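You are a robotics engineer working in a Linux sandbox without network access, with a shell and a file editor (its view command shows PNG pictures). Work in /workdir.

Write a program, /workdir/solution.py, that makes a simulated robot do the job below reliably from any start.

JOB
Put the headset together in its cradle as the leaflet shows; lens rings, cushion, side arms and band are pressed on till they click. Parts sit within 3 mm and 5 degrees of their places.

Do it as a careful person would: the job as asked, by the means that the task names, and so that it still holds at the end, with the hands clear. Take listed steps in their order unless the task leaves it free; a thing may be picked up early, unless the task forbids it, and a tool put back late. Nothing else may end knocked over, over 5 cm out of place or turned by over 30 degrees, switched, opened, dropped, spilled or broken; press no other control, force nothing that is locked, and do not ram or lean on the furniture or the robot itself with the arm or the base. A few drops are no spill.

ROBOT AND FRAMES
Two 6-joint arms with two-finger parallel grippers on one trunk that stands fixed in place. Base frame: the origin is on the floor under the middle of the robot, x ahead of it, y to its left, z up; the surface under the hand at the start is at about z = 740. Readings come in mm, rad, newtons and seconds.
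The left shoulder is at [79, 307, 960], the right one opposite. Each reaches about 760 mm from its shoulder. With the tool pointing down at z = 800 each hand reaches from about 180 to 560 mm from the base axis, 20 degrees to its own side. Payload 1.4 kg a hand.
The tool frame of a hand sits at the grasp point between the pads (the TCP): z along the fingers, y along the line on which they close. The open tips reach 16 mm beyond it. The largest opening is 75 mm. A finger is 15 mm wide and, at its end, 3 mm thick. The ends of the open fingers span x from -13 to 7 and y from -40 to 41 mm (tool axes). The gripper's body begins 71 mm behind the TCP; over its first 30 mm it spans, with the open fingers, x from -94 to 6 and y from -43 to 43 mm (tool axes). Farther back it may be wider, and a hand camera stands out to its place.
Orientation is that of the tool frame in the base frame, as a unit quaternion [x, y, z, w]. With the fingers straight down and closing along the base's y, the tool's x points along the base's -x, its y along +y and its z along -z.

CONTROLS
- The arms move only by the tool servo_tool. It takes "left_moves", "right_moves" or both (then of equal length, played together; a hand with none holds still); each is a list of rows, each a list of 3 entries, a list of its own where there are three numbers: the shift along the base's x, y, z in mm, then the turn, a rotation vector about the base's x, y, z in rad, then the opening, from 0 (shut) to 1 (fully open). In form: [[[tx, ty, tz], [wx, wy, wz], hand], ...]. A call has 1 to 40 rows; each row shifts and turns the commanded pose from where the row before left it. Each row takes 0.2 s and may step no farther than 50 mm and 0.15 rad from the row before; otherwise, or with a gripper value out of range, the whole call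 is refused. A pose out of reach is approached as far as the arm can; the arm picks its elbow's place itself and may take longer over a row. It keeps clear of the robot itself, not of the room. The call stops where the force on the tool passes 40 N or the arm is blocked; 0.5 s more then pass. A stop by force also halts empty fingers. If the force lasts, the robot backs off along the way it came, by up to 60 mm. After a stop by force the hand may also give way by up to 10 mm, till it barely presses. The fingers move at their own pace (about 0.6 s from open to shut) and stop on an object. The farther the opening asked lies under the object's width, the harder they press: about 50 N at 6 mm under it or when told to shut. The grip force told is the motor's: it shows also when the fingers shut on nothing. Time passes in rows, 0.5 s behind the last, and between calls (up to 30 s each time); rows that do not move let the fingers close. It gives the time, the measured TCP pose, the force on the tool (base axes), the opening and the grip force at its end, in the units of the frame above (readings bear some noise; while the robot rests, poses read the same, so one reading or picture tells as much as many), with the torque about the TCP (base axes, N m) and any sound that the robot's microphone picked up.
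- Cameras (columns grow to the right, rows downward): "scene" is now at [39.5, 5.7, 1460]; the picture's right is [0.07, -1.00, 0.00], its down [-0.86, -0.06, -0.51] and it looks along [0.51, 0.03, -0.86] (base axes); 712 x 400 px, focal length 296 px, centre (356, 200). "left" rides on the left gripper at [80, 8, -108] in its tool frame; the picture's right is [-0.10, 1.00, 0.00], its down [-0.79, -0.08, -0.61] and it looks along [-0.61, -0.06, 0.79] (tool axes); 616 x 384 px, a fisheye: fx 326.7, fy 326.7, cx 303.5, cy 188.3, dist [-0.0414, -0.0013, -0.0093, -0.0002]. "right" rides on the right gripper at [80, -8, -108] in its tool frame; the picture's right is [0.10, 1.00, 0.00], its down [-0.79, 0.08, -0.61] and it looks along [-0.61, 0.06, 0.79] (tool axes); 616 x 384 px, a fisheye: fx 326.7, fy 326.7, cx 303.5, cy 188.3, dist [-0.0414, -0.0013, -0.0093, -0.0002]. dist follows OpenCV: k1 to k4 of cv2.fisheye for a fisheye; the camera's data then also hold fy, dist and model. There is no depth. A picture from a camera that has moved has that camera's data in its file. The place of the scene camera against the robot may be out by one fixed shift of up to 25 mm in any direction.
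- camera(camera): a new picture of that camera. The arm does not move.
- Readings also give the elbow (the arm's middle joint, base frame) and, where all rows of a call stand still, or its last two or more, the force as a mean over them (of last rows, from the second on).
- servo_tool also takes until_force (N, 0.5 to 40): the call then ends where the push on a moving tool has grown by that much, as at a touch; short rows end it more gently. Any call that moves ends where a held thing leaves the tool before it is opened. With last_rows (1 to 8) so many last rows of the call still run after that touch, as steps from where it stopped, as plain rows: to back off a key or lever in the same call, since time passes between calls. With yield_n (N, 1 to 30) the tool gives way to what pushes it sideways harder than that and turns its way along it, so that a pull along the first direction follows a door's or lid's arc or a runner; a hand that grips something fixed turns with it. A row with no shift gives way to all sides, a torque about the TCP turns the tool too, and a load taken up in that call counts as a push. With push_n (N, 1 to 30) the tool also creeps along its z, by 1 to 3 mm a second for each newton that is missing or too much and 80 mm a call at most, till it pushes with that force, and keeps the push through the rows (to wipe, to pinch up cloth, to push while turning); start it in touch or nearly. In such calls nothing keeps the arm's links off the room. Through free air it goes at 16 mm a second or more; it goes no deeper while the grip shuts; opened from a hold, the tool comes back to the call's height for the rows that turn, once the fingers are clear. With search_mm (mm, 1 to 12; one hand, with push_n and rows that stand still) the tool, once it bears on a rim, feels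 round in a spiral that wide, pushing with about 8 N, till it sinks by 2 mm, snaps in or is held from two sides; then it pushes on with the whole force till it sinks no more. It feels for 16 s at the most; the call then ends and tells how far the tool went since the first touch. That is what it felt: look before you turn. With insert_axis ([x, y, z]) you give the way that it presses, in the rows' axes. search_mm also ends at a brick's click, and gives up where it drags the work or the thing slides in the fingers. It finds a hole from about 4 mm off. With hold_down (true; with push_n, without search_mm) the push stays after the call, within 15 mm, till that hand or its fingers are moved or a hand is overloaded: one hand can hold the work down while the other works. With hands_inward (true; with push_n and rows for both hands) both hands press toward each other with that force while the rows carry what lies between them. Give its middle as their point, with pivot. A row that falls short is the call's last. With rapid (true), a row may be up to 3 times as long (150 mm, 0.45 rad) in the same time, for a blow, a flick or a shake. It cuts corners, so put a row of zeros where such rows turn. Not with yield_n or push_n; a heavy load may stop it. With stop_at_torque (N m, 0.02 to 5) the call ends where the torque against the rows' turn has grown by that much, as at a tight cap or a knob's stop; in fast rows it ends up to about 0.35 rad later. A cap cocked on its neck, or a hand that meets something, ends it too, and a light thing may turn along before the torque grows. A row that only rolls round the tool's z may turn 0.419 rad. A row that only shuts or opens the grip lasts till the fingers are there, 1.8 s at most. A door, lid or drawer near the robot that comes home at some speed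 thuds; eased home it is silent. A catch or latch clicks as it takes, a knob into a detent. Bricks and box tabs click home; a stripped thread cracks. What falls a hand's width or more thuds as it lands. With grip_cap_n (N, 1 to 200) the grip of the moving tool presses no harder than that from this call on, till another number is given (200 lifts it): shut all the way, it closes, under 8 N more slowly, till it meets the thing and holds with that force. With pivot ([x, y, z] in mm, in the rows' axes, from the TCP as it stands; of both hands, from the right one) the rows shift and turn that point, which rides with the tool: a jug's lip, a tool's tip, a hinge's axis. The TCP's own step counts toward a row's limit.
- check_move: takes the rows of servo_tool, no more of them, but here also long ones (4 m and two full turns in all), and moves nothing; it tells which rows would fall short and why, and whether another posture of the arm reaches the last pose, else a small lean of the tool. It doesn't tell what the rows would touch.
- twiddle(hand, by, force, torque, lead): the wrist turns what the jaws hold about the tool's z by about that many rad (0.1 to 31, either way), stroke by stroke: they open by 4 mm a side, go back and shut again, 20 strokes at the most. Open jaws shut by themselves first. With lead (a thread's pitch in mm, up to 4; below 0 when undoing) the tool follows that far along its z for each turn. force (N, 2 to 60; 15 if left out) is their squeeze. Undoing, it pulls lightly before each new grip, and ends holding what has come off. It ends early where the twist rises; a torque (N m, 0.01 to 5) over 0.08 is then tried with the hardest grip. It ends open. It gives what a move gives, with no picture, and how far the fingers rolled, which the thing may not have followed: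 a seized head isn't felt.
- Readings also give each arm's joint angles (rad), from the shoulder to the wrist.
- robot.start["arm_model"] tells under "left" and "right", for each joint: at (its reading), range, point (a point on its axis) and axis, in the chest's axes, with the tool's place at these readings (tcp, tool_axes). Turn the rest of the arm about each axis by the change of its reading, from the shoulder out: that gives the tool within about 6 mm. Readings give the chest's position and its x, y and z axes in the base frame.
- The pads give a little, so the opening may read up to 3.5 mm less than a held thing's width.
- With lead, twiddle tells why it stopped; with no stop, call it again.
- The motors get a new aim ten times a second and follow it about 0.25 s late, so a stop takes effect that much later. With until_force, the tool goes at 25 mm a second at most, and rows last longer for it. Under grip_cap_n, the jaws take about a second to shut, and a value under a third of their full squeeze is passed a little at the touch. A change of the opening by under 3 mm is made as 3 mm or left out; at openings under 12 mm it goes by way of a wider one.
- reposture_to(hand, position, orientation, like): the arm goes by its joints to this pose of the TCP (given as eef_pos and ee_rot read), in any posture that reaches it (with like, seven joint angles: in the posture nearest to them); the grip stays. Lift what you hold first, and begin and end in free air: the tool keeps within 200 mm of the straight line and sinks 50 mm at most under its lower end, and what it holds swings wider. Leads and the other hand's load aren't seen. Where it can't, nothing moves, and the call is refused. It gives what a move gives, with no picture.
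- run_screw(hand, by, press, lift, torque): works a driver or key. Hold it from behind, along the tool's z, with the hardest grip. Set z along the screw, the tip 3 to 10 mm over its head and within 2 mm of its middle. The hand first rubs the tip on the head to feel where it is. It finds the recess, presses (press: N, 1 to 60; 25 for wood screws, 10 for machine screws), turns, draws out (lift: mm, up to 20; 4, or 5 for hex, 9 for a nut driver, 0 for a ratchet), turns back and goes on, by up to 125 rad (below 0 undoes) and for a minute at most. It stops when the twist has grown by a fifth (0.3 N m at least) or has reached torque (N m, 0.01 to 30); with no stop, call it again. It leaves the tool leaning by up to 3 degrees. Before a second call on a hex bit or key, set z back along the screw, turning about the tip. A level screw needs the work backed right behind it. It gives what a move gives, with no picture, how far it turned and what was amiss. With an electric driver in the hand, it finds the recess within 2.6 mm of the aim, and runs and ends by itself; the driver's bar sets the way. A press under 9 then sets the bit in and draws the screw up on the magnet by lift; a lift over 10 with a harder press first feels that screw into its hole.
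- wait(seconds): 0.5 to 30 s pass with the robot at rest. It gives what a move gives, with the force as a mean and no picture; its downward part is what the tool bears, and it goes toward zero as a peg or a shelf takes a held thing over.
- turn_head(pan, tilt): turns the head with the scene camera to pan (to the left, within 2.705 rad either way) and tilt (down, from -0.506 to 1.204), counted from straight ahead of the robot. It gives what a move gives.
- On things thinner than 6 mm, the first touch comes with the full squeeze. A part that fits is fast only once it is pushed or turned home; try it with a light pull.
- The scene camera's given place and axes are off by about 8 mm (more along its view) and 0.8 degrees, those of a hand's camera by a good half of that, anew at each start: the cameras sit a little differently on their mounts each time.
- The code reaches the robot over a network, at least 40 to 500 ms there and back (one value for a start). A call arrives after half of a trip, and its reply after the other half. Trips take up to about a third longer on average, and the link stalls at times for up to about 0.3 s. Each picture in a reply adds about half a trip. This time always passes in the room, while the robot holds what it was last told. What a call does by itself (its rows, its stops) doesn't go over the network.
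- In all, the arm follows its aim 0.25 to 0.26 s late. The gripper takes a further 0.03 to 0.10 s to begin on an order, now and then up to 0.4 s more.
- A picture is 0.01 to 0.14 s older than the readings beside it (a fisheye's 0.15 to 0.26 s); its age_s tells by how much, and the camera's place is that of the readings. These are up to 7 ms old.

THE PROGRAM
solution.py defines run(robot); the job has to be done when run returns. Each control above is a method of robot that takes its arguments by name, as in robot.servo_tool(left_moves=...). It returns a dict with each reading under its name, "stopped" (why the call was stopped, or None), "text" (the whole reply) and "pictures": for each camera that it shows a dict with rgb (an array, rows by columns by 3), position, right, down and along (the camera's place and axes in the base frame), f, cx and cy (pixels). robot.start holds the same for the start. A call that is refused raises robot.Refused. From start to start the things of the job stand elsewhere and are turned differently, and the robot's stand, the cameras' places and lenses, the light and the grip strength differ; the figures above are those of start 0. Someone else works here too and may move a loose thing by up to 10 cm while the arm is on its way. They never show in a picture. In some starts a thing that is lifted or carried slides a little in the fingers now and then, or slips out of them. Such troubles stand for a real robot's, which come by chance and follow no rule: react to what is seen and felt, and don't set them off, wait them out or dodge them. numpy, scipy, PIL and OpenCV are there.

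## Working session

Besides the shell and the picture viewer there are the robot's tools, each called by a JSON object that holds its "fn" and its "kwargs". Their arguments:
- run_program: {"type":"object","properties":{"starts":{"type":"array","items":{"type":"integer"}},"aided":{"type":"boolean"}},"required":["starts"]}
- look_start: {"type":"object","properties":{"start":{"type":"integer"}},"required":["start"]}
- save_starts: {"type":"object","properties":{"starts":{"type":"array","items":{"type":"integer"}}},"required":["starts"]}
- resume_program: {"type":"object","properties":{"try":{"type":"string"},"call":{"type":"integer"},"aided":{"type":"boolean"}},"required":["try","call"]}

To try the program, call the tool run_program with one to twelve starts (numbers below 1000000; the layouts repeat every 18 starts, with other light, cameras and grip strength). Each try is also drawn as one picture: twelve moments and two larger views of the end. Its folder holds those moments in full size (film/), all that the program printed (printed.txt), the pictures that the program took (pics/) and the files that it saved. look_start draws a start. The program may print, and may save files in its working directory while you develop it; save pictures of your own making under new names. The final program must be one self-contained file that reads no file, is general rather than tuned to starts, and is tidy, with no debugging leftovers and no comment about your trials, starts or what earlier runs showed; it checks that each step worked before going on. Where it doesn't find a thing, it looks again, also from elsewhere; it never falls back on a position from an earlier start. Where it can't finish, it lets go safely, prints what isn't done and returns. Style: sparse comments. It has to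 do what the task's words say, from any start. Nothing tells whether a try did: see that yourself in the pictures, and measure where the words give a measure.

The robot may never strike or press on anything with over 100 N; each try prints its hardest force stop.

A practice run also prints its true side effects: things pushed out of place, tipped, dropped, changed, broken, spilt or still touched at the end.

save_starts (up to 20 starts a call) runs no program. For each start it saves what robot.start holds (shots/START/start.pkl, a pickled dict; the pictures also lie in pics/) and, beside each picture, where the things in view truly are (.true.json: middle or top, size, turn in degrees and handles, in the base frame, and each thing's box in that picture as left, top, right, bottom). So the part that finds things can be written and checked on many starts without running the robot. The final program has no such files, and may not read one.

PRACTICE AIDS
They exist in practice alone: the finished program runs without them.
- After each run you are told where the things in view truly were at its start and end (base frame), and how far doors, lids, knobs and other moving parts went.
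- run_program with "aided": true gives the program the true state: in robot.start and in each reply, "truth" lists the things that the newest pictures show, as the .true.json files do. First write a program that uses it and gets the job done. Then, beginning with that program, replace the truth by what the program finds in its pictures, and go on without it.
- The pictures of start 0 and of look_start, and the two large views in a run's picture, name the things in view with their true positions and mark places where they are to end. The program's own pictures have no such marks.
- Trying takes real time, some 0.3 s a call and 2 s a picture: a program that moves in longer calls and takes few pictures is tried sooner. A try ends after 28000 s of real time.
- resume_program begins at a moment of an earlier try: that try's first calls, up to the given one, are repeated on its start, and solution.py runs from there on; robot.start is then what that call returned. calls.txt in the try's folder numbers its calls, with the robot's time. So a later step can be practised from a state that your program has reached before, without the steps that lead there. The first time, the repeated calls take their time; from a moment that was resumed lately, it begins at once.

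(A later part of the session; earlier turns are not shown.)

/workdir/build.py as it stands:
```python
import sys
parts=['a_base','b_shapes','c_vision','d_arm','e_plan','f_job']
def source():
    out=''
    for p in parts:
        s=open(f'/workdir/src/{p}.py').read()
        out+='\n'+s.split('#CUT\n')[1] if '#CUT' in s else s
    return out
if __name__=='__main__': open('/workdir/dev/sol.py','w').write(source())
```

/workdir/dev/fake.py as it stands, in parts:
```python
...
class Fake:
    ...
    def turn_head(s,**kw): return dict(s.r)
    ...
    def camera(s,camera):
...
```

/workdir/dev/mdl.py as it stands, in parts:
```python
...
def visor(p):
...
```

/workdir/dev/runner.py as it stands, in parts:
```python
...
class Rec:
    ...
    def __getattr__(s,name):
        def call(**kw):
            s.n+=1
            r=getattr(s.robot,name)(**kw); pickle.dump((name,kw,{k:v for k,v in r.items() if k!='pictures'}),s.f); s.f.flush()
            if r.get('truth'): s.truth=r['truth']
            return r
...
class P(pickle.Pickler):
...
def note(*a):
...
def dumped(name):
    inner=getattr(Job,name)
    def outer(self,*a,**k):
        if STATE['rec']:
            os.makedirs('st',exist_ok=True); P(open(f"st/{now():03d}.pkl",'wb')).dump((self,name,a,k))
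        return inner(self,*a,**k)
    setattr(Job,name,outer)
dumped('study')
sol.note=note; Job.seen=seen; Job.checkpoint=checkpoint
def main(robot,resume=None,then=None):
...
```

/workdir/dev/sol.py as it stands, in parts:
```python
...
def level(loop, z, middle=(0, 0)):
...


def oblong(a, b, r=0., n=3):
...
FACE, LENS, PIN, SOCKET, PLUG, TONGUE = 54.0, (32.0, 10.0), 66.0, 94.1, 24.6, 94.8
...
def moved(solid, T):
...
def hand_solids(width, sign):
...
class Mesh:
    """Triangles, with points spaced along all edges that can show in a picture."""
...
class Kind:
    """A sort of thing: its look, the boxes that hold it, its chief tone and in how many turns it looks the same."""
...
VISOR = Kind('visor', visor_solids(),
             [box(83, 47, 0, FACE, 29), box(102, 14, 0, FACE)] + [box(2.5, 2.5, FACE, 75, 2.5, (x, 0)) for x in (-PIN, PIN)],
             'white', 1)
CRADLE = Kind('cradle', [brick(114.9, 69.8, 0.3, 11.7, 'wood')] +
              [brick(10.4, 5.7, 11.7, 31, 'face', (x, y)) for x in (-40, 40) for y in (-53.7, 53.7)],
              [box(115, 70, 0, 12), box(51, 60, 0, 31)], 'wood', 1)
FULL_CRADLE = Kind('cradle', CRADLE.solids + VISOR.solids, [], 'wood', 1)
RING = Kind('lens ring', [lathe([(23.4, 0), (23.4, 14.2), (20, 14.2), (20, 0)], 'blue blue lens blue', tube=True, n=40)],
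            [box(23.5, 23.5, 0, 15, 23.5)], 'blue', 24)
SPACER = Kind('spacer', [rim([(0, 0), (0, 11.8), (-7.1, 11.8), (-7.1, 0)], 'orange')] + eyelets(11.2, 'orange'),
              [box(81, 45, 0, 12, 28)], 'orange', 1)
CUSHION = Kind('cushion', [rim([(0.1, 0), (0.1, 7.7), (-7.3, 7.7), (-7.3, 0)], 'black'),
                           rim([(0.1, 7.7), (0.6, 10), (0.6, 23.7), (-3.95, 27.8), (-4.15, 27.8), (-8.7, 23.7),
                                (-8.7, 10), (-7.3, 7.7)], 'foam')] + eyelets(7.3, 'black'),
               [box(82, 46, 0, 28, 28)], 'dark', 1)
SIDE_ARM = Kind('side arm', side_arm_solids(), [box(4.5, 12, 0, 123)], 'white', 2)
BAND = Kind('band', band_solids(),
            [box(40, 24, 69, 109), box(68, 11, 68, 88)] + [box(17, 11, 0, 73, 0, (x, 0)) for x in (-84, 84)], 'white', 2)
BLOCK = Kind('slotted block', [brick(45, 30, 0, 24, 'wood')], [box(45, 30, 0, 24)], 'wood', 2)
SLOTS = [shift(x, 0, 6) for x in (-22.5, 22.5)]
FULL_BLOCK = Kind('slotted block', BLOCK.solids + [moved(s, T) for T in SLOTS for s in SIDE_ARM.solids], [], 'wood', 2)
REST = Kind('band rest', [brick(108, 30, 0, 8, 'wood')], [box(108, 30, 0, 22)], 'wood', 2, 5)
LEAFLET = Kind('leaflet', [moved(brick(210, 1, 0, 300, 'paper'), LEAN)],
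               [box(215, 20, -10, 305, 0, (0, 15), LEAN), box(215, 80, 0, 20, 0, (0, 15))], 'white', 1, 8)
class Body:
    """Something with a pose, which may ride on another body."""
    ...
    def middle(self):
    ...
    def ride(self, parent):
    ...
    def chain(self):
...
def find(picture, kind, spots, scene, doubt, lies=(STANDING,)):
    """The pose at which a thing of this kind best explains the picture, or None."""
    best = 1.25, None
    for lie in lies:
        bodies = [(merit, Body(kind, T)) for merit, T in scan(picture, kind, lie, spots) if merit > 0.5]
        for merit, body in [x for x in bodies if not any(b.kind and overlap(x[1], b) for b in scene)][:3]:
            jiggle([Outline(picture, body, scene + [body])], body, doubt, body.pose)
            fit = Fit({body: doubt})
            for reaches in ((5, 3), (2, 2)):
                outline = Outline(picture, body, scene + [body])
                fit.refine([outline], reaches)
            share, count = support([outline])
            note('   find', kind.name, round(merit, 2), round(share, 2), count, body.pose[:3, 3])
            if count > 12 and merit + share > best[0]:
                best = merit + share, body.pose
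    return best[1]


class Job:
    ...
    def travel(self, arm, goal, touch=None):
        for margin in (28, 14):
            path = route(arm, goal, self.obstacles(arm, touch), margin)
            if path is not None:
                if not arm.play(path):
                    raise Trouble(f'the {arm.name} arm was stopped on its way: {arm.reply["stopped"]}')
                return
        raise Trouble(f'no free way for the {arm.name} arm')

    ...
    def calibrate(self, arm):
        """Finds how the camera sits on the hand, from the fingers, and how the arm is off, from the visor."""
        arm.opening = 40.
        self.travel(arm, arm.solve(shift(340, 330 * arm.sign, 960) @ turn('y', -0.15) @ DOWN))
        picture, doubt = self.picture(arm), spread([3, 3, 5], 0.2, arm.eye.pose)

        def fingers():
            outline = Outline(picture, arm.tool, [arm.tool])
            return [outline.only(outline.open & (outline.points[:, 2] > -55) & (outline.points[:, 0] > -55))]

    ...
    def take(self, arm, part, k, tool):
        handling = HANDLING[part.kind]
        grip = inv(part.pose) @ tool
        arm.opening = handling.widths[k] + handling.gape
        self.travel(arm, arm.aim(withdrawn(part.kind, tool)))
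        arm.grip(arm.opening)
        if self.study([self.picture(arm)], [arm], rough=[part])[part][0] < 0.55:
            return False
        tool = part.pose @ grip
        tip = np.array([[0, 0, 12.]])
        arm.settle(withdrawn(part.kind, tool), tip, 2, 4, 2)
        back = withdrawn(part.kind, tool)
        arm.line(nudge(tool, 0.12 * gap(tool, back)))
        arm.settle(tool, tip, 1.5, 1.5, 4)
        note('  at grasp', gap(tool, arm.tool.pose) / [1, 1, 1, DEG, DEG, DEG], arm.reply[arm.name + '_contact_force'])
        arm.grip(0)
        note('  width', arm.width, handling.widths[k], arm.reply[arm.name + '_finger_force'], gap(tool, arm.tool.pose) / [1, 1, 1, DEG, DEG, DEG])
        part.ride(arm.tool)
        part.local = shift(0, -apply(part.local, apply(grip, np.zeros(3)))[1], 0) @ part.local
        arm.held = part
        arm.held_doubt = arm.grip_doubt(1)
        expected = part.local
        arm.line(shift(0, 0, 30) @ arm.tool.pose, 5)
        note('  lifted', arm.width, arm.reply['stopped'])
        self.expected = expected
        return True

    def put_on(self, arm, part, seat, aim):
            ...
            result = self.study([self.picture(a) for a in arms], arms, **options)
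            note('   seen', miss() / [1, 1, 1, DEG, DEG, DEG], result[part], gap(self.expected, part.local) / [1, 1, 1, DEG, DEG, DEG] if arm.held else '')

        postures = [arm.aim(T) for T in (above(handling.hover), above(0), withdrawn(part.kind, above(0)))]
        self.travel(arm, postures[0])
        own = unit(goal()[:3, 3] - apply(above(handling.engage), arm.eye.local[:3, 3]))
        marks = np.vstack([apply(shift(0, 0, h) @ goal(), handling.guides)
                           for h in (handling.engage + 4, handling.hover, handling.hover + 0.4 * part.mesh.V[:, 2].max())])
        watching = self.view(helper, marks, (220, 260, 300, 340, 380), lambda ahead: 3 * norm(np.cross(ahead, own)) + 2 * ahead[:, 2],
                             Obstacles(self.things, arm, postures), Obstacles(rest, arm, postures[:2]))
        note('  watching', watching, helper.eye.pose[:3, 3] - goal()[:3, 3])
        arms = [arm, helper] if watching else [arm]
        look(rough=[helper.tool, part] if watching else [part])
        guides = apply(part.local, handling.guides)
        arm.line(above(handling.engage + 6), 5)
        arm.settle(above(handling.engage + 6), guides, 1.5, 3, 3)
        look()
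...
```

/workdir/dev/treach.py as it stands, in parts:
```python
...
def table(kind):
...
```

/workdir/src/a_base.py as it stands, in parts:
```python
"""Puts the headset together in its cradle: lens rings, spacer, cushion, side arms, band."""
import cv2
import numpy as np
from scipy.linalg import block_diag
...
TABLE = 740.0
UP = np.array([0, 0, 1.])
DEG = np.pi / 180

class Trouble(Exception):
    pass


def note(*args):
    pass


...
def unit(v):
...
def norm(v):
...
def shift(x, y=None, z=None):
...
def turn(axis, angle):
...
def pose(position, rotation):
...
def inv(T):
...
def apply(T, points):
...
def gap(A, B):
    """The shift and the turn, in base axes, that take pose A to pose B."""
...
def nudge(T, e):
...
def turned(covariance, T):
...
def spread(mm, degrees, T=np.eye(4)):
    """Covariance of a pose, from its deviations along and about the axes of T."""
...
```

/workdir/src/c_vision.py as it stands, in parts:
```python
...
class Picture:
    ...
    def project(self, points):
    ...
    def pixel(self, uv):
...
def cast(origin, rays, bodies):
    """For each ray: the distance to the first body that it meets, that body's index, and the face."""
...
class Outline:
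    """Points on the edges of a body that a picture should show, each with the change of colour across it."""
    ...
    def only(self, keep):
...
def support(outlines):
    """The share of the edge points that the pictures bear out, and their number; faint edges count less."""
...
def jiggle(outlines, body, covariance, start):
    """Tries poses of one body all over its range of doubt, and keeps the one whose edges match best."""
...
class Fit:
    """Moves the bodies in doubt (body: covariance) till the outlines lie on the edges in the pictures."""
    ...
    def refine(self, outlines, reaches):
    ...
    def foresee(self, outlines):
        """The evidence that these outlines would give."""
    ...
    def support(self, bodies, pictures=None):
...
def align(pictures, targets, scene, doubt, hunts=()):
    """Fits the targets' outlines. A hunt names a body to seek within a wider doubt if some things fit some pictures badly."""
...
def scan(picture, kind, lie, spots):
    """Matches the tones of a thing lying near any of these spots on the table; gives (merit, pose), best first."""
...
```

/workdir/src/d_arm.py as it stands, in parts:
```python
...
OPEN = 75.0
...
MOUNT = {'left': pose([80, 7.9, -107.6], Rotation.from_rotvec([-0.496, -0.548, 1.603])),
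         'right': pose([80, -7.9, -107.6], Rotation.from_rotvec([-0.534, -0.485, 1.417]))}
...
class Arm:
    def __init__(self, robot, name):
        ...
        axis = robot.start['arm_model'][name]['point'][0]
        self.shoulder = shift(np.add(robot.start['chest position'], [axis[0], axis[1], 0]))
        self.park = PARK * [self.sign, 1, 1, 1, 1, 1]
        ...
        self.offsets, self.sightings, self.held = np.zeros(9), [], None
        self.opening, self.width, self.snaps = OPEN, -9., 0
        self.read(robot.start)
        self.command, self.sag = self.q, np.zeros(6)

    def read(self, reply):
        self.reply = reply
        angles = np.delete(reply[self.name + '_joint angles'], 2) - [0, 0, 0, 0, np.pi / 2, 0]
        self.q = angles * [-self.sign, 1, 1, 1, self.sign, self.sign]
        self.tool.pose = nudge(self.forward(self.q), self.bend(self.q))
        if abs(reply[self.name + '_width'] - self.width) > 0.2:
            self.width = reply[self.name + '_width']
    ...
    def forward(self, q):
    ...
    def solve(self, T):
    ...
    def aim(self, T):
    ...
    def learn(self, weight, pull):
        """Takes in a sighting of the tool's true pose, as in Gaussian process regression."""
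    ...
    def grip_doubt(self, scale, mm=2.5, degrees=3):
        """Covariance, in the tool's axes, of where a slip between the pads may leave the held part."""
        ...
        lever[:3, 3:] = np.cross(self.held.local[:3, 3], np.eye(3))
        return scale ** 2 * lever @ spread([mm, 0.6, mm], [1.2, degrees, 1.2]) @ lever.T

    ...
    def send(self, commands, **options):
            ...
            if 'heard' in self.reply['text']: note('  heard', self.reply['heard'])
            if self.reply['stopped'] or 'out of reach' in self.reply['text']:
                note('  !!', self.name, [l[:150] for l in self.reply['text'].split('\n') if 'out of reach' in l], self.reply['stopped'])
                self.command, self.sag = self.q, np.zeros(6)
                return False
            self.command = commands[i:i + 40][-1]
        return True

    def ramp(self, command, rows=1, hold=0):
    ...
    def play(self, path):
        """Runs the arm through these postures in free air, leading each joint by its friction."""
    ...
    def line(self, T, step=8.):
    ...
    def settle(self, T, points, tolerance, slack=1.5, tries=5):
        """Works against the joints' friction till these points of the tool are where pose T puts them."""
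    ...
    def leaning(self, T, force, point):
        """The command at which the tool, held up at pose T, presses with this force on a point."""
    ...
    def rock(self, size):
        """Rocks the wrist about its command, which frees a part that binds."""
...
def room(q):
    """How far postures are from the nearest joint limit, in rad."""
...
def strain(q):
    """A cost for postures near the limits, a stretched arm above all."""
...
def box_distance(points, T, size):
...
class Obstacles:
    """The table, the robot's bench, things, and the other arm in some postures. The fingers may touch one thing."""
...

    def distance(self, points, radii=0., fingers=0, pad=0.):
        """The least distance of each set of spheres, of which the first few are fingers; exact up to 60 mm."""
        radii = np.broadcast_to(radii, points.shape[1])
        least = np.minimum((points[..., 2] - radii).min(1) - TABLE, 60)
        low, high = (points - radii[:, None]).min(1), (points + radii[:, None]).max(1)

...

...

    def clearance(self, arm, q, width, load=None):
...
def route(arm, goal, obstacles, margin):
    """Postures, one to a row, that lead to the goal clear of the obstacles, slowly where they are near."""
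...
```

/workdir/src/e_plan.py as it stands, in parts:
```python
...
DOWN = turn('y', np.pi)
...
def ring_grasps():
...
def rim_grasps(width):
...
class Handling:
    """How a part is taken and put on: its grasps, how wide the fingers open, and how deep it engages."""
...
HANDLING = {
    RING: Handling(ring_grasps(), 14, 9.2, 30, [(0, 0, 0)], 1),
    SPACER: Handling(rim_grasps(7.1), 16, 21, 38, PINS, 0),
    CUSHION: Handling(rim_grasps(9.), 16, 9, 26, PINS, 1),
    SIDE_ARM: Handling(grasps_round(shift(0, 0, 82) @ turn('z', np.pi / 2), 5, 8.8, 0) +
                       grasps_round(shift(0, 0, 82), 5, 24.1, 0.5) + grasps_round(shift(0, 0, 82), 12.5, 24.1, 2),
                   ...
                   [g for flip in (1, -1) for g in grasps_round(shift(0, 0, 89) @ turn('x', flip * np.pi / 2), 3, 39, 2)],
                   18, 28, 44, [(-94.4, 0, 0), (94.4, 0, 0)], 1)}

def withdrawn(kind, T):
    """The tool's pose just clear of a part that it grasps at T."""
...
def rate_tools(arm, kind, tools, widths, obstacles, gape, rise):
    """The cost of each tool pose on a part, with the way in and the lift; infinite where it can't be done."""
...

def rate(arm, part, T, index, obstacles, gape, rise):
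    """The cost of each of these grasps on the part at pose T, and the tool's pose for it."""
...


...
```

View /workdir/pics/s.png

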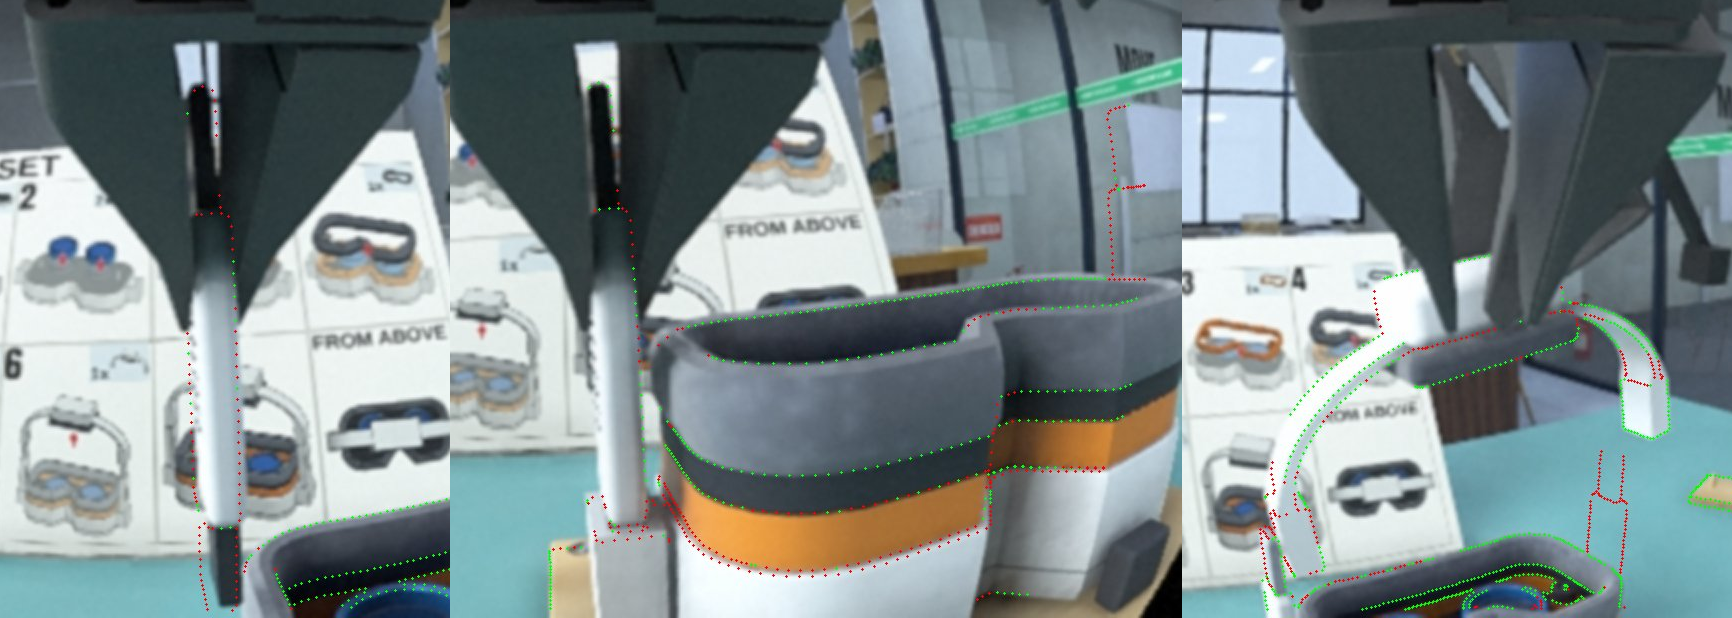

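```bash
cd /workdir; python3 - <<'E'
s=open('src/d_arm.py').read()
s=s.replace("spread([mm, 0.6, mm], [1.2, degrees, 1.2])","spread([mm, 1, mm], [2.3, degrees, 2])")
s=s.replace('''        self.opening, self.width, self.snaps = OPEN, -9., 0
        self.read(robot.start)
        self.command, self.sag = self.q, np.zeros(6)
''','''        self.opening, self.width, self.snaps = OPEN, -9., 0
        self.held_width, self.held_doubt = 0., None
        self.read(robot.start)
        self.command, self.sag = self.q, np.zeros(6)
        self.lens = Picture(robot.start['pictures'][name], self.eye)
        rays = self.lens.rays(np.stack(np.meshgrid(*map(np.arange, self.lens.size)), -1))
        depth = cast(self.eye.pose[:3, 3], rays.reshape(-1, 3), [self.tool])[0].reshape(rays.shape[:2])
        clear = np.isinf(depth) & (rays @ self.eye.pose[:3, 2] > 0.62)
        self.window = cv2.erode(clear.astype(np.uint8), np.ones((31, 31)), borderValue=0)
''')
s=s.replace('''            if self.reply['stopped'] or 'out of reach' in self.reply['text']:
                note('  !!', self.name, [l[:150] for l in self.reply['text'].split('\\n') if 'out of reach' in l], self.reply['stopped'])
                self.command, self.sag = self.q, np.zeros(6)
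                return False
            self.command = commands[i:i + 40][-1]
''','''            short = self.reply['stopped'] or 'out of reach' in self.reply['text']
            if short: note('  !!', self.name, [l[:150] for l in self.reply['text'].split('\\n') if 'out of reach' in l], self.reply['stopped'], self.width)
            self.command, self.sag = (self.q, np.zeros(6)) if short else (commands[i:i + 40][-1], self.sag)
            if self.held and self.width < 0.45 * self.held_width:
                raise Dropped(f'the {self.held.kind.name} slipped out of the fingers')
            if short:
                return False
''')
open('src/d_arm.py','w').write(s)
s=open('src/a_base.py').read()
s=s.replace('''class Trouble(Exception):
    pass
''','''class Trouble(Exception):
    pass


class Dropped(Trouble):
    pass
''')
open('src/a_base.py','w').write(s)

s=open('src/e_plan.py').read()
s=s.replace("RING: Handling(ring_grasps(), 14, 9.2, 30,","RING: Handling(ring_grasps(), 14, 8.5, 30,").replace("rim_grasps(7.1), 16, 21, 38","rim_grasps(7.1), 16, 20.7, 38").replace("rim_grasps(9.), 16, 9, 26","rim_grasps(9.), 16, 8, 26")
s=s.replace("18, 28, 44, [(-94.4, 0, 0), (94.4, 0, 0)], 1)","18, 28, 44, [(-94.4, 0, 0), (94.4, 0, 0)], 2)")
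a=s.index('def rate(arm')
s=s[:a]+'''def rate(arm, kind, T, index, obstacles, gape, rise, skews=(0,)):
    """The cost of each of these grasps on a part at pose T, the tool's pose for it, and by how much that is askew."""
    handling = HANDLING[kind]
    tools = T @ kind.alike[:, None] @ handling.grasps[index]
    tools = np.concatenate([nudge(tools, np.r_[0, 0, 0, 0, 0, skew]) for skew in skews])
    skews = np.repeat(skews, kind.turns)
    cost = rate_tools(arm, kind, tools, handling.widths[index], obstacles, gape, rise) + 40 * np.abs(skews[:, None])
    best = cost.argmin(0), np.arange(len(index))
    return cost[best], tools[best], skews[best[0]]


def viewpoints(arm, points, obstacles, blockers, distances, merit):
    """Postures from which the hand camera sees these points, best first; merit rates the direction of the view."""
    az, el, distance, roll, pitch = (x.ravel() for x in np.meshgrid(
        np.arange(-180, 180, 15) * DEG, np.arange(20, 71, 10) * DEG, distances, np.arange(-90, 91, 22.5) * DEG, [0.3, 0.1]))
    ahead = np.c_[np.cos(el) * np.cos(az), np.cos(el) * np.sin(az), -np.sin(el)]
    eyes = shift(points.mean(0) - distance[:, None] * ahead) @ turn('z', az) @ turn('y', np.pi / 2 + el) @ \\
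        turn('z', roll + np.pi / 2) @ turn('x', -pitch)
    Q = arm.solve(eyes @ inv(arm.eye.local))
    framed = arm.window[arm.lens.pixel(arm.lens.project(apply(arm.eye.pose @ inv(eyes), points)))].mean(1)
    cost = 0.4 * strain(Q) + distance / 100 + 0.1 * np.abs(Q - arm.q).sum(1) - merit(ahead) - 5 * framed - 2 * pitch
    i = np.flatnonzero((room(Q) > 0.1) & (framed > 0.5))
    i = i[np.argsort(cost[i])[:2500]]
    clear = obstacles.clearance(arm, Q[i], OPEN)
    i, clear = i[clear > 22], clear[clear > 22]
    t = np.linspace(0.12, 0.95, 14)[:, None, None, None]
    sight = points + t * (eyes[i, None, :3, 3] - points)
    free = blockers.distance(np.moveaxis(sight, 0, 2).reshape(-1, len(t), 3)).reshape(len(i), len(points)) > 2
    chosen = []
    for k in i[np.argsort(cost[i] + 15 / clear - 4 * free.mean(1))]:
        if (norm(eyes[chosen, :3, 3] - eyes[k, :3, 3]) > 55).all():
            chosen.append(k)
    return Q[chosen]
'''
open('src/e_plan.py','w').write(s)
E
cat > src/f_job.py <<'E'
from e_plan import *
#CUT

# ---------------------------------------------------------------- the table and what is on it

STANDING = np.eye(4)
LIES = {SIDE_ARM: [shift(0, 0, 4.4) @ turn('y', np.pi / 2) @ shift(0, 0, -60)],
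        BAND: [STANDING, shift(0, 0, 19.5) @ turn('x', 80.5 * DEG) @ shift(0, 0, -54)]}
EVERYWHERE = [(x, y) for x in np.arange(220, 900, 64) for y in np.arange(-704, 750, 64)]
HEAD_VIEWS = [(0, 1), (0.5, 0.95), (-0.5, 0.95), (0.1, 0.8)]


def around(body, radius):
    steps = np.arange(-4, 5) * 56.
    return [body.middle[:2] + (x, y) for x in steps for y in steps if np.hypot(x, y) <= radius]


def overlap(a, b):
    points = apply(a.pose, a.mesh.P[::5])
    return np.mean(np.min([box_distance(points, b.pose @ T, size) for T, size in b.kind.boxes], 0) < 1) > 0.25


def flat(T, kind):
    """The nearest pose in which a thing of this kind rests on the table."""
    lie = max(LIES.get(kind, [STANDING]), key=lambda lie: (T @ inv(lie))[2, 2])
    A = T @ inv(lie)
    return shift(*A[:2, 3], TABLE) @ turn('z', np.arctan2(A[1, 0], A[0, 0])) @ lie


def resting(body, mm=6, degrees=3):
    """Covariance of the pose of a thing on the table; the band may stand with one end on its rest."""
    if body.kind is BAND:
        return spread([mm, mm, 3], [0.5, 2, degrees], body.pose) if body.pose[2, 2] > 0.9 else spread([mm, mm, 2], degrees)
    return spread([mm, mm, 0.2], [0.1, 0.1, degrees])


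def find(picture, kind, spots, scene, doubt):
    """The pose at which a thing of this kind best explains the picture, or None."""
    best, origin = (1.25, None), picture.eye.pose[:3, 3]

    def possible(body):
        sight = apply(body.pose, body.mesh.P[::len(body.mesh.P) // 20]) - origin
        hidden = cast(origin, unit(sight), scene)[0] < norm(sight)
        return hidden.mean() < 0.7 and not any(b.kind and overlap(body, b) for b in scene)

    for lie in LIES.get(kind, [STANDING]):
        bodies = [(merit, Body(kind, T)) for merit, T in scan(picture, kind, lie, spots) if merit > 0.5]
        for merit, body in [x for x in bodies if possible(x[1])][:3]:
            jiggle([Outline(picture, body, scene + [body])], body, doubt, body.pose)
            fit = Fit({body: doubt})
            for reaches in ((5, 3), (2, 2)):
                outline = Outline(picture, body, scene + [body])
                fit.refine([outline], reaches)
            share, count = support([outline])
            note('   find', kind.name, round(merit, 2), round(share, 2), int(count), body.pose[:3, 3])
            if count > 10 and merit + share > best[0]:
                best = merit + share, body.pose
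    return best[1]


class Bench:
    """What the robot knows of the things on the table, and how it looks at them and moves among them."""

    def __init__(self, robot):
        self.robot = robot
        self.arms = [Arm(robot, 'left'), Arm(robot, 'right')]
        self.things, self.seats, self.cradle, self.visor = [], {}, None, None
        self.unseen = [FULL_CRADLE, LEAFLET, SPACER, CUSHION, BAND, FULL_BLOCK, REST, RING, RING]
        self.head_error = np.eye(4)

    def other(self, arm):
        return self.arms[arm is self.arms[0]]

    def anchors(self):
        return [b for b in self.things if self.cradle in b.chain()]

    def scene(self, *without):
        return [b for b in self.things if not any(x in without for x in b.chain())] + [a.tool for a in self.arms]

    def obstacles(self, arm):
        return Obstacles([b for b in self.things if b is not arm.held], self.other(arm))

    def go(self, arm, goal, margin=28):
        path = route(arm, goal, self.obstacles(arm), margin)
        if path is not None and not arm.play(path):
            raise Trouble(f'the {arm.name} arm was stopped on its way')
        return path is not None

    def travel(self, arm, goal):
        if not (self.go(arm, goal) or self.go(arm, goal, 14)):
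            raise Trouble(f'no free way for the {arm.name} arm')

    def park(self, arm):
        if np.abs(arm.q - arm.park).max() > 0.15:
            self.travel(arm, arm.park)

    def picture(self, arm):
        return Picture(self.robot.camera(camera=arm.name)['pictures'][arm.name], arm.eye)

    def head_picture(self, pan, tilt):
        for arm in self.arms:
            self.park(arm)
        self.robot.turn_head(pan=pan, tilt=tilt)
        data = self.robot.camera(camera='scene')['pictures']['scene']
        given = pose(data['position'], Rotation.from_matrix(np.c_[data['right'], data['down'], data['along']]))
        return Picture(data, Body(None, self.head_error, Body(None, given)))

    def discover(self, picture):
        for kind in list(self.unseen):
            T = find(picture, kind, EVERYWHERE, self.scene(), spread([4, 4, 8], [0.7, 0.7, 4]))
            if T is not None:
                self.unseen.remove(kind)
                body = Body({FULL_BLOCK: BLOCK, FULL_CRADLE: CRADLE}.get(kind, kind), flat(T, kind))
                self.things.append(body)
                if kind is FULL_CRADLE:
                    self.cradle, self.visor = body, Body(VISOR, np.eye(4), body)
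                    self.things.append(self.visor)
                if kind is FULL_BLOCK:
                    self.things += [Body(SIDE_ARM, slot, body) for slot in SLOTS]

    def survey(self):
        for pan, tilt in HEAD_VIEWS:
            if self.unseen:
                picture, known = self.head_picture(pan, tilt), list(self.things)
                self.discover(picture)
                doubt = {b: resting(b, 15, 5) for b in self.things if b.parent is None and b not in known}
                fit = align([picture], self.things, self.scene(), {picture.eye: spread(14, 0.8), **doubt})
                self.head_error = picture.eye.local
                self.seen([picture], fit.outlines)
                note('survey', [k.name for k in self.unseen], {b.kind.name[:6]: round(fit.support([b])[0], 2) for b in self.things})
        if not self.cradle:
            raise Trouble('the cradle was not found')

    def seen(self, pictures, outlines):
        pass

    def doubts(self, arms, targets, loaded=None):
        doubt = {arm.tool: arm.doubt() + (arm is loaded) * spread(3, 0.8) for arm in arms}
        for b in targets:
            if b is self.visor:
                doubt[b] = spread([0.5, 0.5, 0.1], [0.05, 0.05, 0.3])
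            elif b in self.seats:
                b.local, doubt[b] = self.seats[b], spread(0.25, 0.2)
            elif b.parent is None and b is not self.cradle:
                doubt[b] = resting(b)
            elif b.parent and b.parent.kind is BLOCK:
                doubt[b] = spread(0.4, [0.8, 0.8, 1.5])
        for arm in arms:
            if arm.held:
                doubt[arm.held] = turned(arm.held_doubt + arm.grip_doubt(0.12), arm.tool.pose)
        return doubt

    def study(self, pictures, arms, sought=None, loaded=None):
        """Fits the hands and the things near them to the hands' pictures, and learns how the arms are off."""
        targets = [b for b in self.things if b.kind is not LEAFLET and
                   min(norm(b.middle - p.eye.pose[:3, 3]) for p in pictures) < 480]
        doubt = {**self.doubts(arms, targets, loaded), **(sought or {})}
        hunts = [(arm.tool, 3 * doubt[arm.tool], [p], self.anchors()) for arm, p in zip(arms, pictures)]
        hunts += [(b, 2 * doubt[b], pictures, [b]) for b in sought or ()]
        holders = [arm for arm in arms if arm.held]
        for arm in holders:
            hunts += [(arm.held, turned(slid, arm.tool.pose), pictures, [arm.held])
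                      for slid in (arm.grip_doubt(1), arm.grip_doubt(1, 6, 10))]
            hunts += [(arm.tool, 3 * doubt[arm.tool], [p], [arm.held]) for p in pictures if p.eye is not arm.eye]
        before = {b: b.local for b in doubt}
        fit = align(pictures, targets, self.scene(), doubt, hunts)
        self.seen(pictures, fit.outlines)
        note('  study', {b.kind.name[:6]: ' '.join('%.2f/%d' % fit.support([b], [p]) for p in pictures) for b in targets if fit.support([b])[1] > 9 and (b.parent or b is self.cradle)},
             *[gap(before[a.tool], a.tool.pose) / [1, 1, 1, DEG, DEG, DEG] for a in arms])
        for arm in holders:
            arm.held_doubt = turned(fit.doubt(arm.held), inv(arm.tool.pose))
        for arm, lesson in [(arm, fit.lesson(arm.tool)) for arm in arms if arm is not loaded]:
            arm.learn(*lesson)
        return fit

    def view(self, arm, points, distances=(220, 270), merit=lambda ahead: 0., without=None, skip=0):
        arm.opening = OPEN
        blockers = Obstacles([b for b in self.things if b is not without], self.other(arm))
        return any(self.go(arm, q) for q in viewpoints(arm, points, self.obstacles(arm), blockers, distances, merit)[skip:skip + 4])

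    def calibrate(self, arm):
        """Finds how the camera sits on the hand, from the fingers, and how the arm is off, from the visor."""
        arm.opening = 40.
        self.travel(arm, arm.solve(shift(340, 330 * arm.sign, 960) @ turn('y', -0.15) @ DOWN))
        picture, doubt = self.picture(arm), spread([3, 3, 5], 0.2, arm.eye.pose)

        def fingers():
            outline = Outline(picture, arm.tool, [arm.tool])
            return [outline.only(outline.open & (outline.points[:, 2] > -55) & (outline.points[:, 0] > -55))]

        fit = Fit({arm.eye: doubt})
        jiggle(fingers(), arm.eye, doubt, arm.eye.pose)
        for reaches in ((6, 4), (3, 2, 2)):
            fit.refine(fingers(), reaches)
        self.seen([picture], fingers())
        note('mount', arm.name, gap(MOUNT[arm.name], arm.eye.local) / [1, 1, 1, DEG, DEG, DEG], *support(fingers()))
        corners = apply(self.visor.pose, level(oblong(100, 50), 40))
        base = unit((self.visor.middle - arm.shoulder[:3, 3]) * [1, 1, 0])
        for swing, steep, distance in ((0, 0.9, 300), (0.6, 0.6, 240), (-0.6, 0.6, 240)):
            wish = apply(turn('z', swing), base * np.cos(steep)) - UP * np.sin(steep)
            if not self.view(arm, corners, [distance], lambda ahead: 15 * ahead @ wish):
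                continue
            picture = self.picture(arm)
            if not arm.sightings:
                T = find(picture, FULL_CRADLE, around(self.visor, 85), [arm.tool], spread([8, 8, 12], [3, 3, 4]))
                if T is None:
                    continue
                arm.tool.pose = self.visor.pose @ inv(T) @ arm.tool.pose
            self.study([picture], [arm])
        note('offsets', arm.offsets[:6] / DEG, arm.offsets[6:])
        self.park(arm)

    def refind(self, picture, part, spots):
        """Looks for a part, or the block that it stands in, and moves it to where it shows."""
        body = part.parent or part
        kind = body.kind
        if body is not part:
            riders = [moved(s, b.local) for b in self.things if b.parent is body for s in b.kind.solids]
            kind = Kind(kind.name, kind.solids + riders, [], kind.tone, 1)
        T = find(picture, kind, spots, self.scene(body), spread([3, 3, 3], [1, 1, 4]))
        if T is not None:
            note('  refound', kind.name, T[:3, 3] - body.pose[:3, 3])
            body.pose = flat(T, kind)
        return T is not None

    def locate(self, part, arm):
        """Finds a part exactly: near where it was, or else by way of the head camera."""
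        for attempt, head in enumerate([None, None] + HEAD_VIEWS):
            if head:
                if not self.refind(self.head_picture(*head), part, EVERYWHERE):
                    continue
                arm = min(self.arms, key=lambda a: norm(part.middle - a.shoulder[:3, 3]))
            self.park(self.other(arm))
            points = apply(part.pose, part.mesh.P[::len(part.mesh.P) // 12])
            if self.view(arm, points, (300, 350) if attempt == 1 else (220, 270), without=part, skip=attempt // 2):
                picture = self.picture(arm)
                if self.refind(picture, part, around(part, 230 if attempt == 1 else 130)):
                    if self.study([picture], [arm]).support([part])[0] > 0.55:
                        return
        raise Trouble(f'the {part.kind.name} was not found')


# ---------------------------------------------------------------- putting a part on

class Fitting:
    """Puts the held part on its seat while the other hand's camera watches."""

    def __init__(self, bench, plan):
        self.bench, self.arm, self.helper, self.part = bench, plan.arm, bench.other(plan.arm), plan.part
        self.handling = HANDLING[self.part.kind]
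        self.seat = min(plan.seat @ self.part.kind.alike,
                        key=lambda T: norm(gap(bench.visor.pose @ T @ inv(self.part.local), plan.aim)[3:]))
        self.watchers, self.lookouts = [self.arm], []

    def goal(self, height=0.):
        return shift(0, 0, height) @ self.bench.visor.pose @ self.seat

    def above(self, height):
        return self.goal(height) @ inv(self.part.local)

    def miss(self):
        """How far the part's guides are beside their places, and how high the highest is."""
        off = apply(self.part.pose, self.handling.guides) - apply(self.goal(), self.handling.guides)
        return norm(off[:, :2]).max(), off[:, 2].max()

    def show(self):
        return gap(self.goal(), self.part.pose) / [1, 1, 1, DEG, DEG, DEG]

    def look(self, loaded=False):
        """Tells whether the pictures fix the part's pose."""
        pictures = [self.bench.picture(arm) for arm in self.watchers]
        before = self.part.local
        fit = self.bench.study(pictures, self.watchers, loaded=self.arm if loaded else None)
        shares = [fit.support([self.part], [p]) for p in pictures]
        blur = fit.blur(self.part, self.handling.guides, self.bench.visor)
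        note('   seen', self.show(), ' '.join('%.2f/%d' % s for s in shares), 'blur', blur, gap(before, self.part.local) / [1, 1, 1, DEG, DEG, DEG])
        return all(share > 0.5 or count < 25 for share, count in shares) and blur < (2.5 if loaded else 1.6)

    def plan_lookouts(self):
        """Postures for the watching hand, those first whose pictures would tell most."""
        bench, arm, helper, part, handling = self.bench, self.arm, self.helper, self.part, self.handling
        postures = [arm.aim(T) for T in (self.above(handling.hover), self.above(0), withdrawn(part.kind, self.above(0)))]
        marks = np.vstack([apply(self.goal(h), handling.guides) for h in (handling.engage - 25, handling.engage, handling.hover + 15)] +
                          [apply(bench.visor.pose, [0, 0, 70])])
        Q = viewpoints(helper, marks, Obstacles(bench.things, arm, postures),
                       Obstacles([b for b in bench.things if b is not part], arm, postures[:2]),
                       (200, 250, 300, 360), lambda ahead: 0.)[:36]
        anchors, scene, poses = bench.anchors(), bench.scene(), (arm.tool.pose, helper.tool.pose)
        doubt = {**bench.doubts(bench.arms, anchors), helper.tool: spread(3, 0.6), part: turned(arm.grip_doubt(1), arm.tool.pose)}
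        helper.tool.mesh = Mesh(hand_solids(OPEN, helper.sign), 5)
        cost = 0.05 * np.arange(len(Q))
        for height in (handling.hover, handling.engage + 4):
            arm.tool.pose, fit = self.above(height), Fit(doubt)
            own = fit.foresee([Outline(arm.lens, b, scene) for b in anchors + [part]])
            for k, q in enumerate(Q):
                helper.tool.pose = helper.forward(q)
                fit.evidence = own + fit.foresee([Outline(helper.lens, b, scene) for b in anchors + [part]])
                cost[k] += 8 * np.log(fit.blur(part, handling.guides, bench.visor)) + 0.3 * strain(q)
        arm.tool.pose, helper.tool.pose = poses
        helper.width = -9.
        note('  lookouts', len(Q), np.argsort(cost)[:4], np.sort(cost)[:4])
        return list(Q[np.argsort(cost)])

    def watch(self):
        """Takes the watching hand to its next posture."""
        self.helper.opening = OPEN
        while self.lookouts:
            if self.bench.go(self.helper, self.lookouts.pop(0)):
                self.watchers = [self.arm, self.helper]
                note('  watching', apply(inv(self.goal()), self.helper.eye.pose[:3, 3]))
                break

    def sight(self):
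        for _ in range(3):
            if self.look():
                return
            self.watch()
        if not self.look():
            raise Trouble(f'the {self.part.kind.name} could not be made out in the hand')

    def lean(self, height, force, rows=2, aside=0.):
        T = nudge(self.goal(height), np.r_[np.broadcast_to(aside, 2), 0, 0, 0, 0])
        self.arm.ramp(self.arm.leaning(T @ inv(self.part.local), -force * UP, T[:3, 3]), rows)
        note('   lean', height, force, self.show(), self.arm.reply[self.arm.name + '_contact_force'])

    def land(self):
        arm, engage = self.arm, self.handling.engage
        guides = apply(self.part.local, self.handling.guides)
        arm.line(self.above(engage + 7), 5)
        arm.settle(self.above(engage + 7), guides, 2, 3, 2)
        self.sight()
        arm.settle(self.above(engage + 4.5), guides, 1, 2.5, 4)
        note('   before', self.show())
        sag = arm.sag
        arm.line(self.above(engage - 6), 2)
        arm.sag = sag
        arm.rock(0.015)

    def lower(self):
        """Works the part down as far as it goes without force; False if it isn't in its guides."""
        force, last = 2, np.inf
        for _ in range(6):
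            sure = self.look(loaded=True)
            beside, height = self.miss()
            if not sure or beside > 3.5 or height > self.handling.engage - 1.2:
                return False
            if height < 3:
                return True
            force += 4 * (height > last - 2)
            if force > 12:
                return False
            last, aside = height, -3 * gap(self.goal(), self.part.pose)[:2] * (height > self.handling.engage - 5)
            for _ in range(4):
                self.lean(max(height - 7, 0), force, 2, aside)
                self.arm.rock(0.02)
                before, height, aside = height, self.miss()[1], 0.
                if height < 3 or height > before - 3:
                    break
        return False

    def press(self):
        for force in (10, 15, 20, 25, 30) if self.handling.snaps else (4,):
            if self.arm.snaps >= self.handling.snaps > 0:
                break
            self.lean(0, force)
            self.arm.rock(0.03)
        self.lean(0, 0, 5)
        return self.arm.snaps >= min(self.handling.snaps, 1)

    def release(self):
        arm, part, bench = self.arm, self.part, self.bench
        arm.held = None
        arm.grip(arm.width + 8)
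        note('  opened', self.show())
        part.parent, part.local = bench.visor, self.seat
        arm.line(withdrawn(part.kind, arm.tool.pose), 6)

    def seated(self):
        bench, part = self.bench, self.part
        for attempt in range(2):
            part.local = self.seat
            fit = bench.study([bench.picture(arm) for arm in self.watchers], self.watchers, {part: spread(2, 2)})
            share, count = fit.support([part])
            beside, height = self.miss()
            note('  after', self.show(), share, int(count))
            if share > 0.55 and count > 15 and beside < 2.5 and height < 2 and part.pose[2, 2] > np.cos(3 * DEG):
                return True
            self.watch()
        return False

    def run(self):
        arm, part, bench = self.arm, self.part, self.bench
        bench.travel(arm, arm.aim(self.above(self.handling.hover)))
        self.lookouts = self.plan_lookouts()
        self.watch()
        self.sight()
        arm.snaps = 0
        for _ in range(8):
            self.land()
            if self.lower() and self.press() or arm.snaps:
                break
            note('  -- again')
            arm.line(shift(0, 0, self.handling.engage + 7 - self.miss()[1]) @ arm.tool.pose, 4)
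        else:
            raise Trouble(f'the {part.kind.name} would not go on')
        self.release()
        if not self.seated():
            part.ride(None)
            raise Trouble(f'the {part.kind.name} does not sit in its place')
        part.local = bench.seats[part] = self.seat


# ---------------------------------------------------------------- the job

STEPS = [(RING, [shift(x, LENS[1], 54.7) for x in (-LENS[0], LENS[0])]),
         (SPACER, [shift(0, 0, 54.3)]),
         (CUSHION, [shift(0, 0, 67)]),
         (SIDE_ARM, [shift(x, 0, 30.4) for x in (-SOCKET, SOCKET)]),
         (BAND, [shift(0, 0, 30.4 + TONGUE)])]

# A way to take a part and to carry it to the tool pose aim: onto its seat or, with no seat, to a place on the table.
Plan = namedtuple('Plan', 'cost arm part grasp tool skew aim seat place')


class Job(Bench):
    def takings(self, arm, part):
        handling = HANDLING[part.kind]
        return rate(arm, part.kind, part.pose, np.arange(len(handling.grasps)), Obstacles(self.things, touch=part),
                    handling.gape, 28, np.radians([0, -15, 15, -25, 25]) if part.kind is BAND else (0,))

    def puttings(self, arm, part, T, index=None):
        handling, placed = HANDLING[part.kind], Body(part.kind, T)
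        return rate(arm, part.kind, T, np.arange(len(handling.grasps)) if index is None else index,
                    Obstacles([b for b in self.things if b is not part] + [placed], touch=placed), 8, handling.hover)[:2]

    def direct(self, part, seats):
        plans = []
        for arm in self.arms:
            taking, tools, skews = self.takings(arm, part)
            for seat in seats:
                putting, aims = self.puttings(arm, part, self.visor.pose @ seat)
                cost = taking + HANDLING[part.kind].costs + putting
                k = cost.argmin()
                plans.append(Plan(cost[k], arm, part, k, tools[k], skews[k], aims[k], seat, None))
        return min(plans, key=lambda plan: plan.cost)

    def places(self, part, lie):
        """Poses on the table at which the part would lie clear of everything else."""
        x, y, yaw = (v.ravel() for v in np.meshgrid(np.arange(330, 600, 45), np.arange(-450, 460, 45), np.arange(12) * np.pi / 6))
        places = shift(x, y, TABLE) @ turn('z', yaw) @ lie
        points = apply(places, part.mesh.P[::len(part.mesh.P) // 60])
        obstacles = Obstacles([b for b in self.things if b is not part])
        return places[(obstacles.distance(points + 5 * UP, floor=False) > 30) & (points[..., 0].min(1) > 285)]

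    def detour(self, part, seats):
        """A way to move the part to a place on the table from which it can be put on."""
        handling, T = HANDLING[part.kind], flat(part.pose, part.kind)
        places = self.places(part, shift(*-T[:2, 3], -TABLE) @ T)
        takings = {arm: self.takings(arm, part) for arm in self.arms}
        puttings = {arm: np.min([self.puttings(arm, part, self.visor.pose @ s)[0] for s in seats], 0) for arm in self.arms}
        there, on = np.full((2, len(places)), np.inf)
        for arm in self.arms:
            index = np.flatnonzero(np.isfinite(takings[arm][0]) | np.isfinite(puttings[arm]))
            q = arm.solve(places[:, None] @ part.kind.alike[:, None, None] @ handling.grasps[index])
            ease = np.where(room(q) > 0.15, strain(q), np.inf).min(0) + handling.costs[index]
            there = np.minimum(there, (ease + takings[arm][0][index]).min(1, initial=np.inf))
            on = np.minimum(on, (ease + puttings[arm][index]).min(1, initial=np.inf))
        way, plans = norm(places[:, :3, 3] - T[:3, 3]) / 250, [Plan(np.inf, *[None] * 8)]
        for i in np.argsort(there + on + way)[:30]:
            ease = {arm: self.puttings(arm, part, places[i]) for arm in self.arms}
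            onward = min((ease[arm][0] + handling.costs + puttings[arm]).min() for arm in self.arms)
            for arm, (taking, tools, skews) in takings.items():
                cost = taking + handling.costs + ease[arm][0] + onward + way[i]
                k = cost.argmin()
                plans.append(Plan(cost[k], arm, part, k, tools[k], skews[k], ease[arm][1][k], None, places[i]))
        return min(plans, key=lambda plan: plan.cost)

    def choose(self, parts, seats):
        plan = min((self.direct(part, seats) for part in parts), key=lambda plan: plan.cost)
        if plan.cost > 20:
            plan = min([plan] + [self.detour(part, seats) for part in parts], key=lambda plan: plan.cost)
        if np.isinf(plan.cost):
            raise Trouble(f'no way to take the {parts[0].kind.name}')
        note(plan.part.kind.name, plan.arm.name, plan.cost, plan.grasp, plan.skew, 'direct' if plan.place is None else plan.place[:3, 3])
        return plan

    def take(self, plan):
        arm, part, handling = plan.arm, plan.part, HANDLING[plan.part.kind]
        width, grip, tip = handling.widths[plan.grasp], inv(part.pose) @ plan.tool, np.array([[0, 0, 12.]])
        self.park(self.other(arm))
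        arm.opening = min(width + handling.gape + 25 * abs(plan.skew), OPEN)
        self.travel(arm, arm.aim(withdrawn(part.kind, plan.tool)))
        arm.grip(arm.opening)
        body = part.parent or part
        fit = self.study([self.picture(arm)], [arm], {body: resting(body)})
        if fit.support([part, body])[0] < 0.55:
            raise Trouble(f'the {part.kind.name} is no longer where it was')
        tool = part.pose @ grip
        back = withdrawn(part.kind, tool)
        arm.settle(back, tip, 2, 4, 2)
        sag = arm.sag
        arm.line(nudge(tool, 0.12 * gap(tool, back)))
        if norm(gap(tool, arm.tool.pose)[:3]) < 0.12 * norm(gap(tool, back)[:3]) + 7:
            arm.settle(tool, tip, 1.5, 1.5, 4)
        note('  at grasp', gap(tool, arm.tool.pose) / [1, 1, 1, DEG, DEG, DEG], arm.reply[arm.name + '_contact_force'])
        opening = arm.opening
        if norm(gap(tool, arm.tool.pose)[:3]) < 5:
            arm.grip(0)
        note('  width', arm.width, width, gap(tool, arm.tool.pose) / [1, 1, 1, DEG, DEG, DEG])
        if abs(arm.width + 0.7 - width) > 3.5:
            arm.sag = sag
            arm.grip(opening)
            arm.line(back)
            raise Trouble(f'the fingers missed the {part.kind.name}')
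        part.ride(arm.tool)
        squared = nudge(tool, np.r_[0, 0, 0, 0, 0, -plan.skew])
        part.local = inv(squared) @ tool @ part.local
        part.local = shift(0, -apply(part.local, grip[:3, 3])[1], 0) @ part.local
        arm.held, arm.held_width = part, arm.width
        arm.held_doubt = arm.grip_doubt(1)
        arm.line(shift(0, 0, 32) @ arm.tool.pose, 5)

    def put_down(self, arm, place):
        part = arm.held
        place = min(place @ part.kind.alike, key=lambda T: strain(arm.solve(T @ inv(part.local))))
        self.travel(arm, arm.aim(shift(0, 0, 28) @ place @ inv(part.local)))
        self.study([self.picture(arm)], [arm])
        tool = place @ inv(part.local)
        arm.line(shift(0, 0, 10) @ tool, 4)
        arm.settle(shift(0, 0, 10) @ tool, np.zeros((1, 3)), 3, 2, 2)
        sag = arm.sag
        arm.line(shift(0, 0, -6) @ tool, 2)
        arm.sag = sag
        note('  down', gap(place, part.pose) / [1, 1, 1, DEG, DEG, DEG], arm.reply[arm.name + '_contact_force'])
        arm.ramp(arm.q + sag, 3)
        self.let_go(arm, HANDLING[part.kind].gape)
        arm.line(withdrawn(part.kind, arm.tool.pose), 6)

    def let_go(self, arm, gape):
        part, arm.held = arm.held, None
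        part.ride(None)
        part.pose = flat(part.pose, part.kind)
        arm.grip(arm.held_width + gape)

    def fit_next(self, kind, seats):
        parts = [b for b in self.things if b.kind is kind and b not in self.seats]
        plan = self.choose(parts, seats)
        self.locate(plan.part, plan.arm)
        plan = self.choose([plan.part], seats)
        self.take(plan)
        self.x = plan
        self.checkpoint('held')
        if plan.seat is None:
            self.put_down(plan.arm, plan.place)
        else:
            Fitting(self, plan).run()

    def checkpoint(self, tag):
        pass

    def free(self, seats):
        return [s for s in seats if all(norm(s[:3, 3] - taken[:3, 3]) > 5 for taken in self.seats.values())]

    def begin(self):
        self.survey()
        for arm in self.arms:
            self.calibrate(arm)

    def work(self):
        for kind, seats in STEPS:
            troubles = 0
            while self.free(seats):
                self.checkpoint('next')
                try:
                    self.fit_next(kind, self.free(seats))
                except Trouble as trouble:
                    note('TROUBLE', trouble)
                    print(trouble)
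                    troubles += 1
                    for arm in self.arms:
                        if arm.held:
                            if not isinstance(trouble, Dropped):
                                raise
                            self.let_go(arm, 20)
                            arm.line(shift(0, 0, 50) @ arm.tool.pose)
                    if troubles > 2:
                        raise
        for arm in self.arms:
            self.park(arm)


def run(robot):
    job = Job(robot)
    job.begin()
    job.work()
E
python3 - <<'E'
s=open('/workdir/src/a_base.py').read()
s=s.replace('import cv2\n','from collections import namedtuple\n\nimport cv2\n',1)
open('/workdir/src/a_base.py','w').write(s)
s=open('/workdir/src/d_arm.py').read()
s=s.replace("def distance(self, points, radii=0., fingers=0, pad=0.):","def distance(self, points, radii=0., fingers=0, pad=0., floor=True):")
s=s.replace("least = np.minimum((points[..., 2] - radii).min(1) - TABLE, 60)","least = np.minimum((points[..., 2] - radii).min(1) - TABLE * floor, 60)")
open('/workdir/src/d_arm.py','w').write(s)
s=open('/workdir/dev/runner.py').read()
s=s.replace("inner=getattr(Job,name)","inner=getattr(Bench,name)").replace("setattr(Job,name,outer)","setattr(Bench,name,outer)").replace("Job.seen=seen","Bench.seen=seen")
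open('/workdir/dev/runner.py','w').write(s)
E
python3 build.py; cat dev/fake.py
```

```text
"""A kinematic stand-in that draws its pictures from the models: catches coding slips before a real try."""
import sys,os,pickle,copy; sys.path.insert(0,'/workdir/dev')
import runner; from runner import *
from tv import survey
class Fake:
    class Refused(Exception): pass
    def __init__(s,n):
        s.start=pickle.load(open(f'/workdir/shots/{n}/start.pkl','rb')); s.r=dict(s.start); s.n=n
        s.T={h:pose(s.r[h+'_eef_pos'],Rotation.from_quat(s.r[h+'_ee_rot'])) for h in('left','right')}
    def servo_tool(s,**kw):
        for h in s.T:
            for a,b,g in kw.get(h+'_moves',[]):
                assert norm(np.array(a))<=50 and norm(np.array(b))<=0.15,(a,b)
                s.T[h]=nudge(s.T[h],np.r_[a,b]); s.r[h+'_width']=max(g*75,8)
            s.r[h+'_eef_pos']=s.T[h][:3,3].tolist(); s.r[h+'_ee_rot']=Rotation.from_matrix(s.T[h][:3,:3]).as_quat().tolist()
        s.r['text']=''; return dict(s.r)
    def turn_head(s,**kw): return dict(s.r)
    def wait(s,**kw): return dict(s.r)
    def camera(s,camera):
        if camera=='scene': return dict(pictures=dict(scene=survey(s.n)['pic']))
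        d=dict(s.start['pictures'][camera]); p=Picture(d,Body(None,s.T[camera]@MOUNT[camera])); scene=JOB[0].scene()
        uv=np.stack(np.meshgrid(np.arange(616.),np.arange(384.)),-1).reshape(-1,2)
        depth,ow,fa=[np.concatenate(x) for x in zip(*[cast(p.eye.pose[:3,3],r,scene) for r in np.array_split(p.rays(uv),12)])]
        col=np.zeros((len(uv),3))+PAINT_RGB[0]
        for k,b in enumerate(scene): col[ow==k]=PAINT_RGB[b.mesh.paint[fa[ow==k]]]*(0.75+0.25*b.mesh.N[fa[ow==k]]@b.pose[2,:3])[:,None]
        d['rgb']=col.reshape(384,616,3).astype(np.uint8); return dict(pictures={camera:d})
JOB=[]; init=Job.__init__
def hook(self,robot): JOB.append(self); init(self,robot)
Job.__init__=hook
if __name__=='__main__':
    os.makedirs('/workdir/runs/fake',exist_ok=True); os.chdir('/workdir/runs/fake'); main(Fake(int(sys.argv[1])))
```

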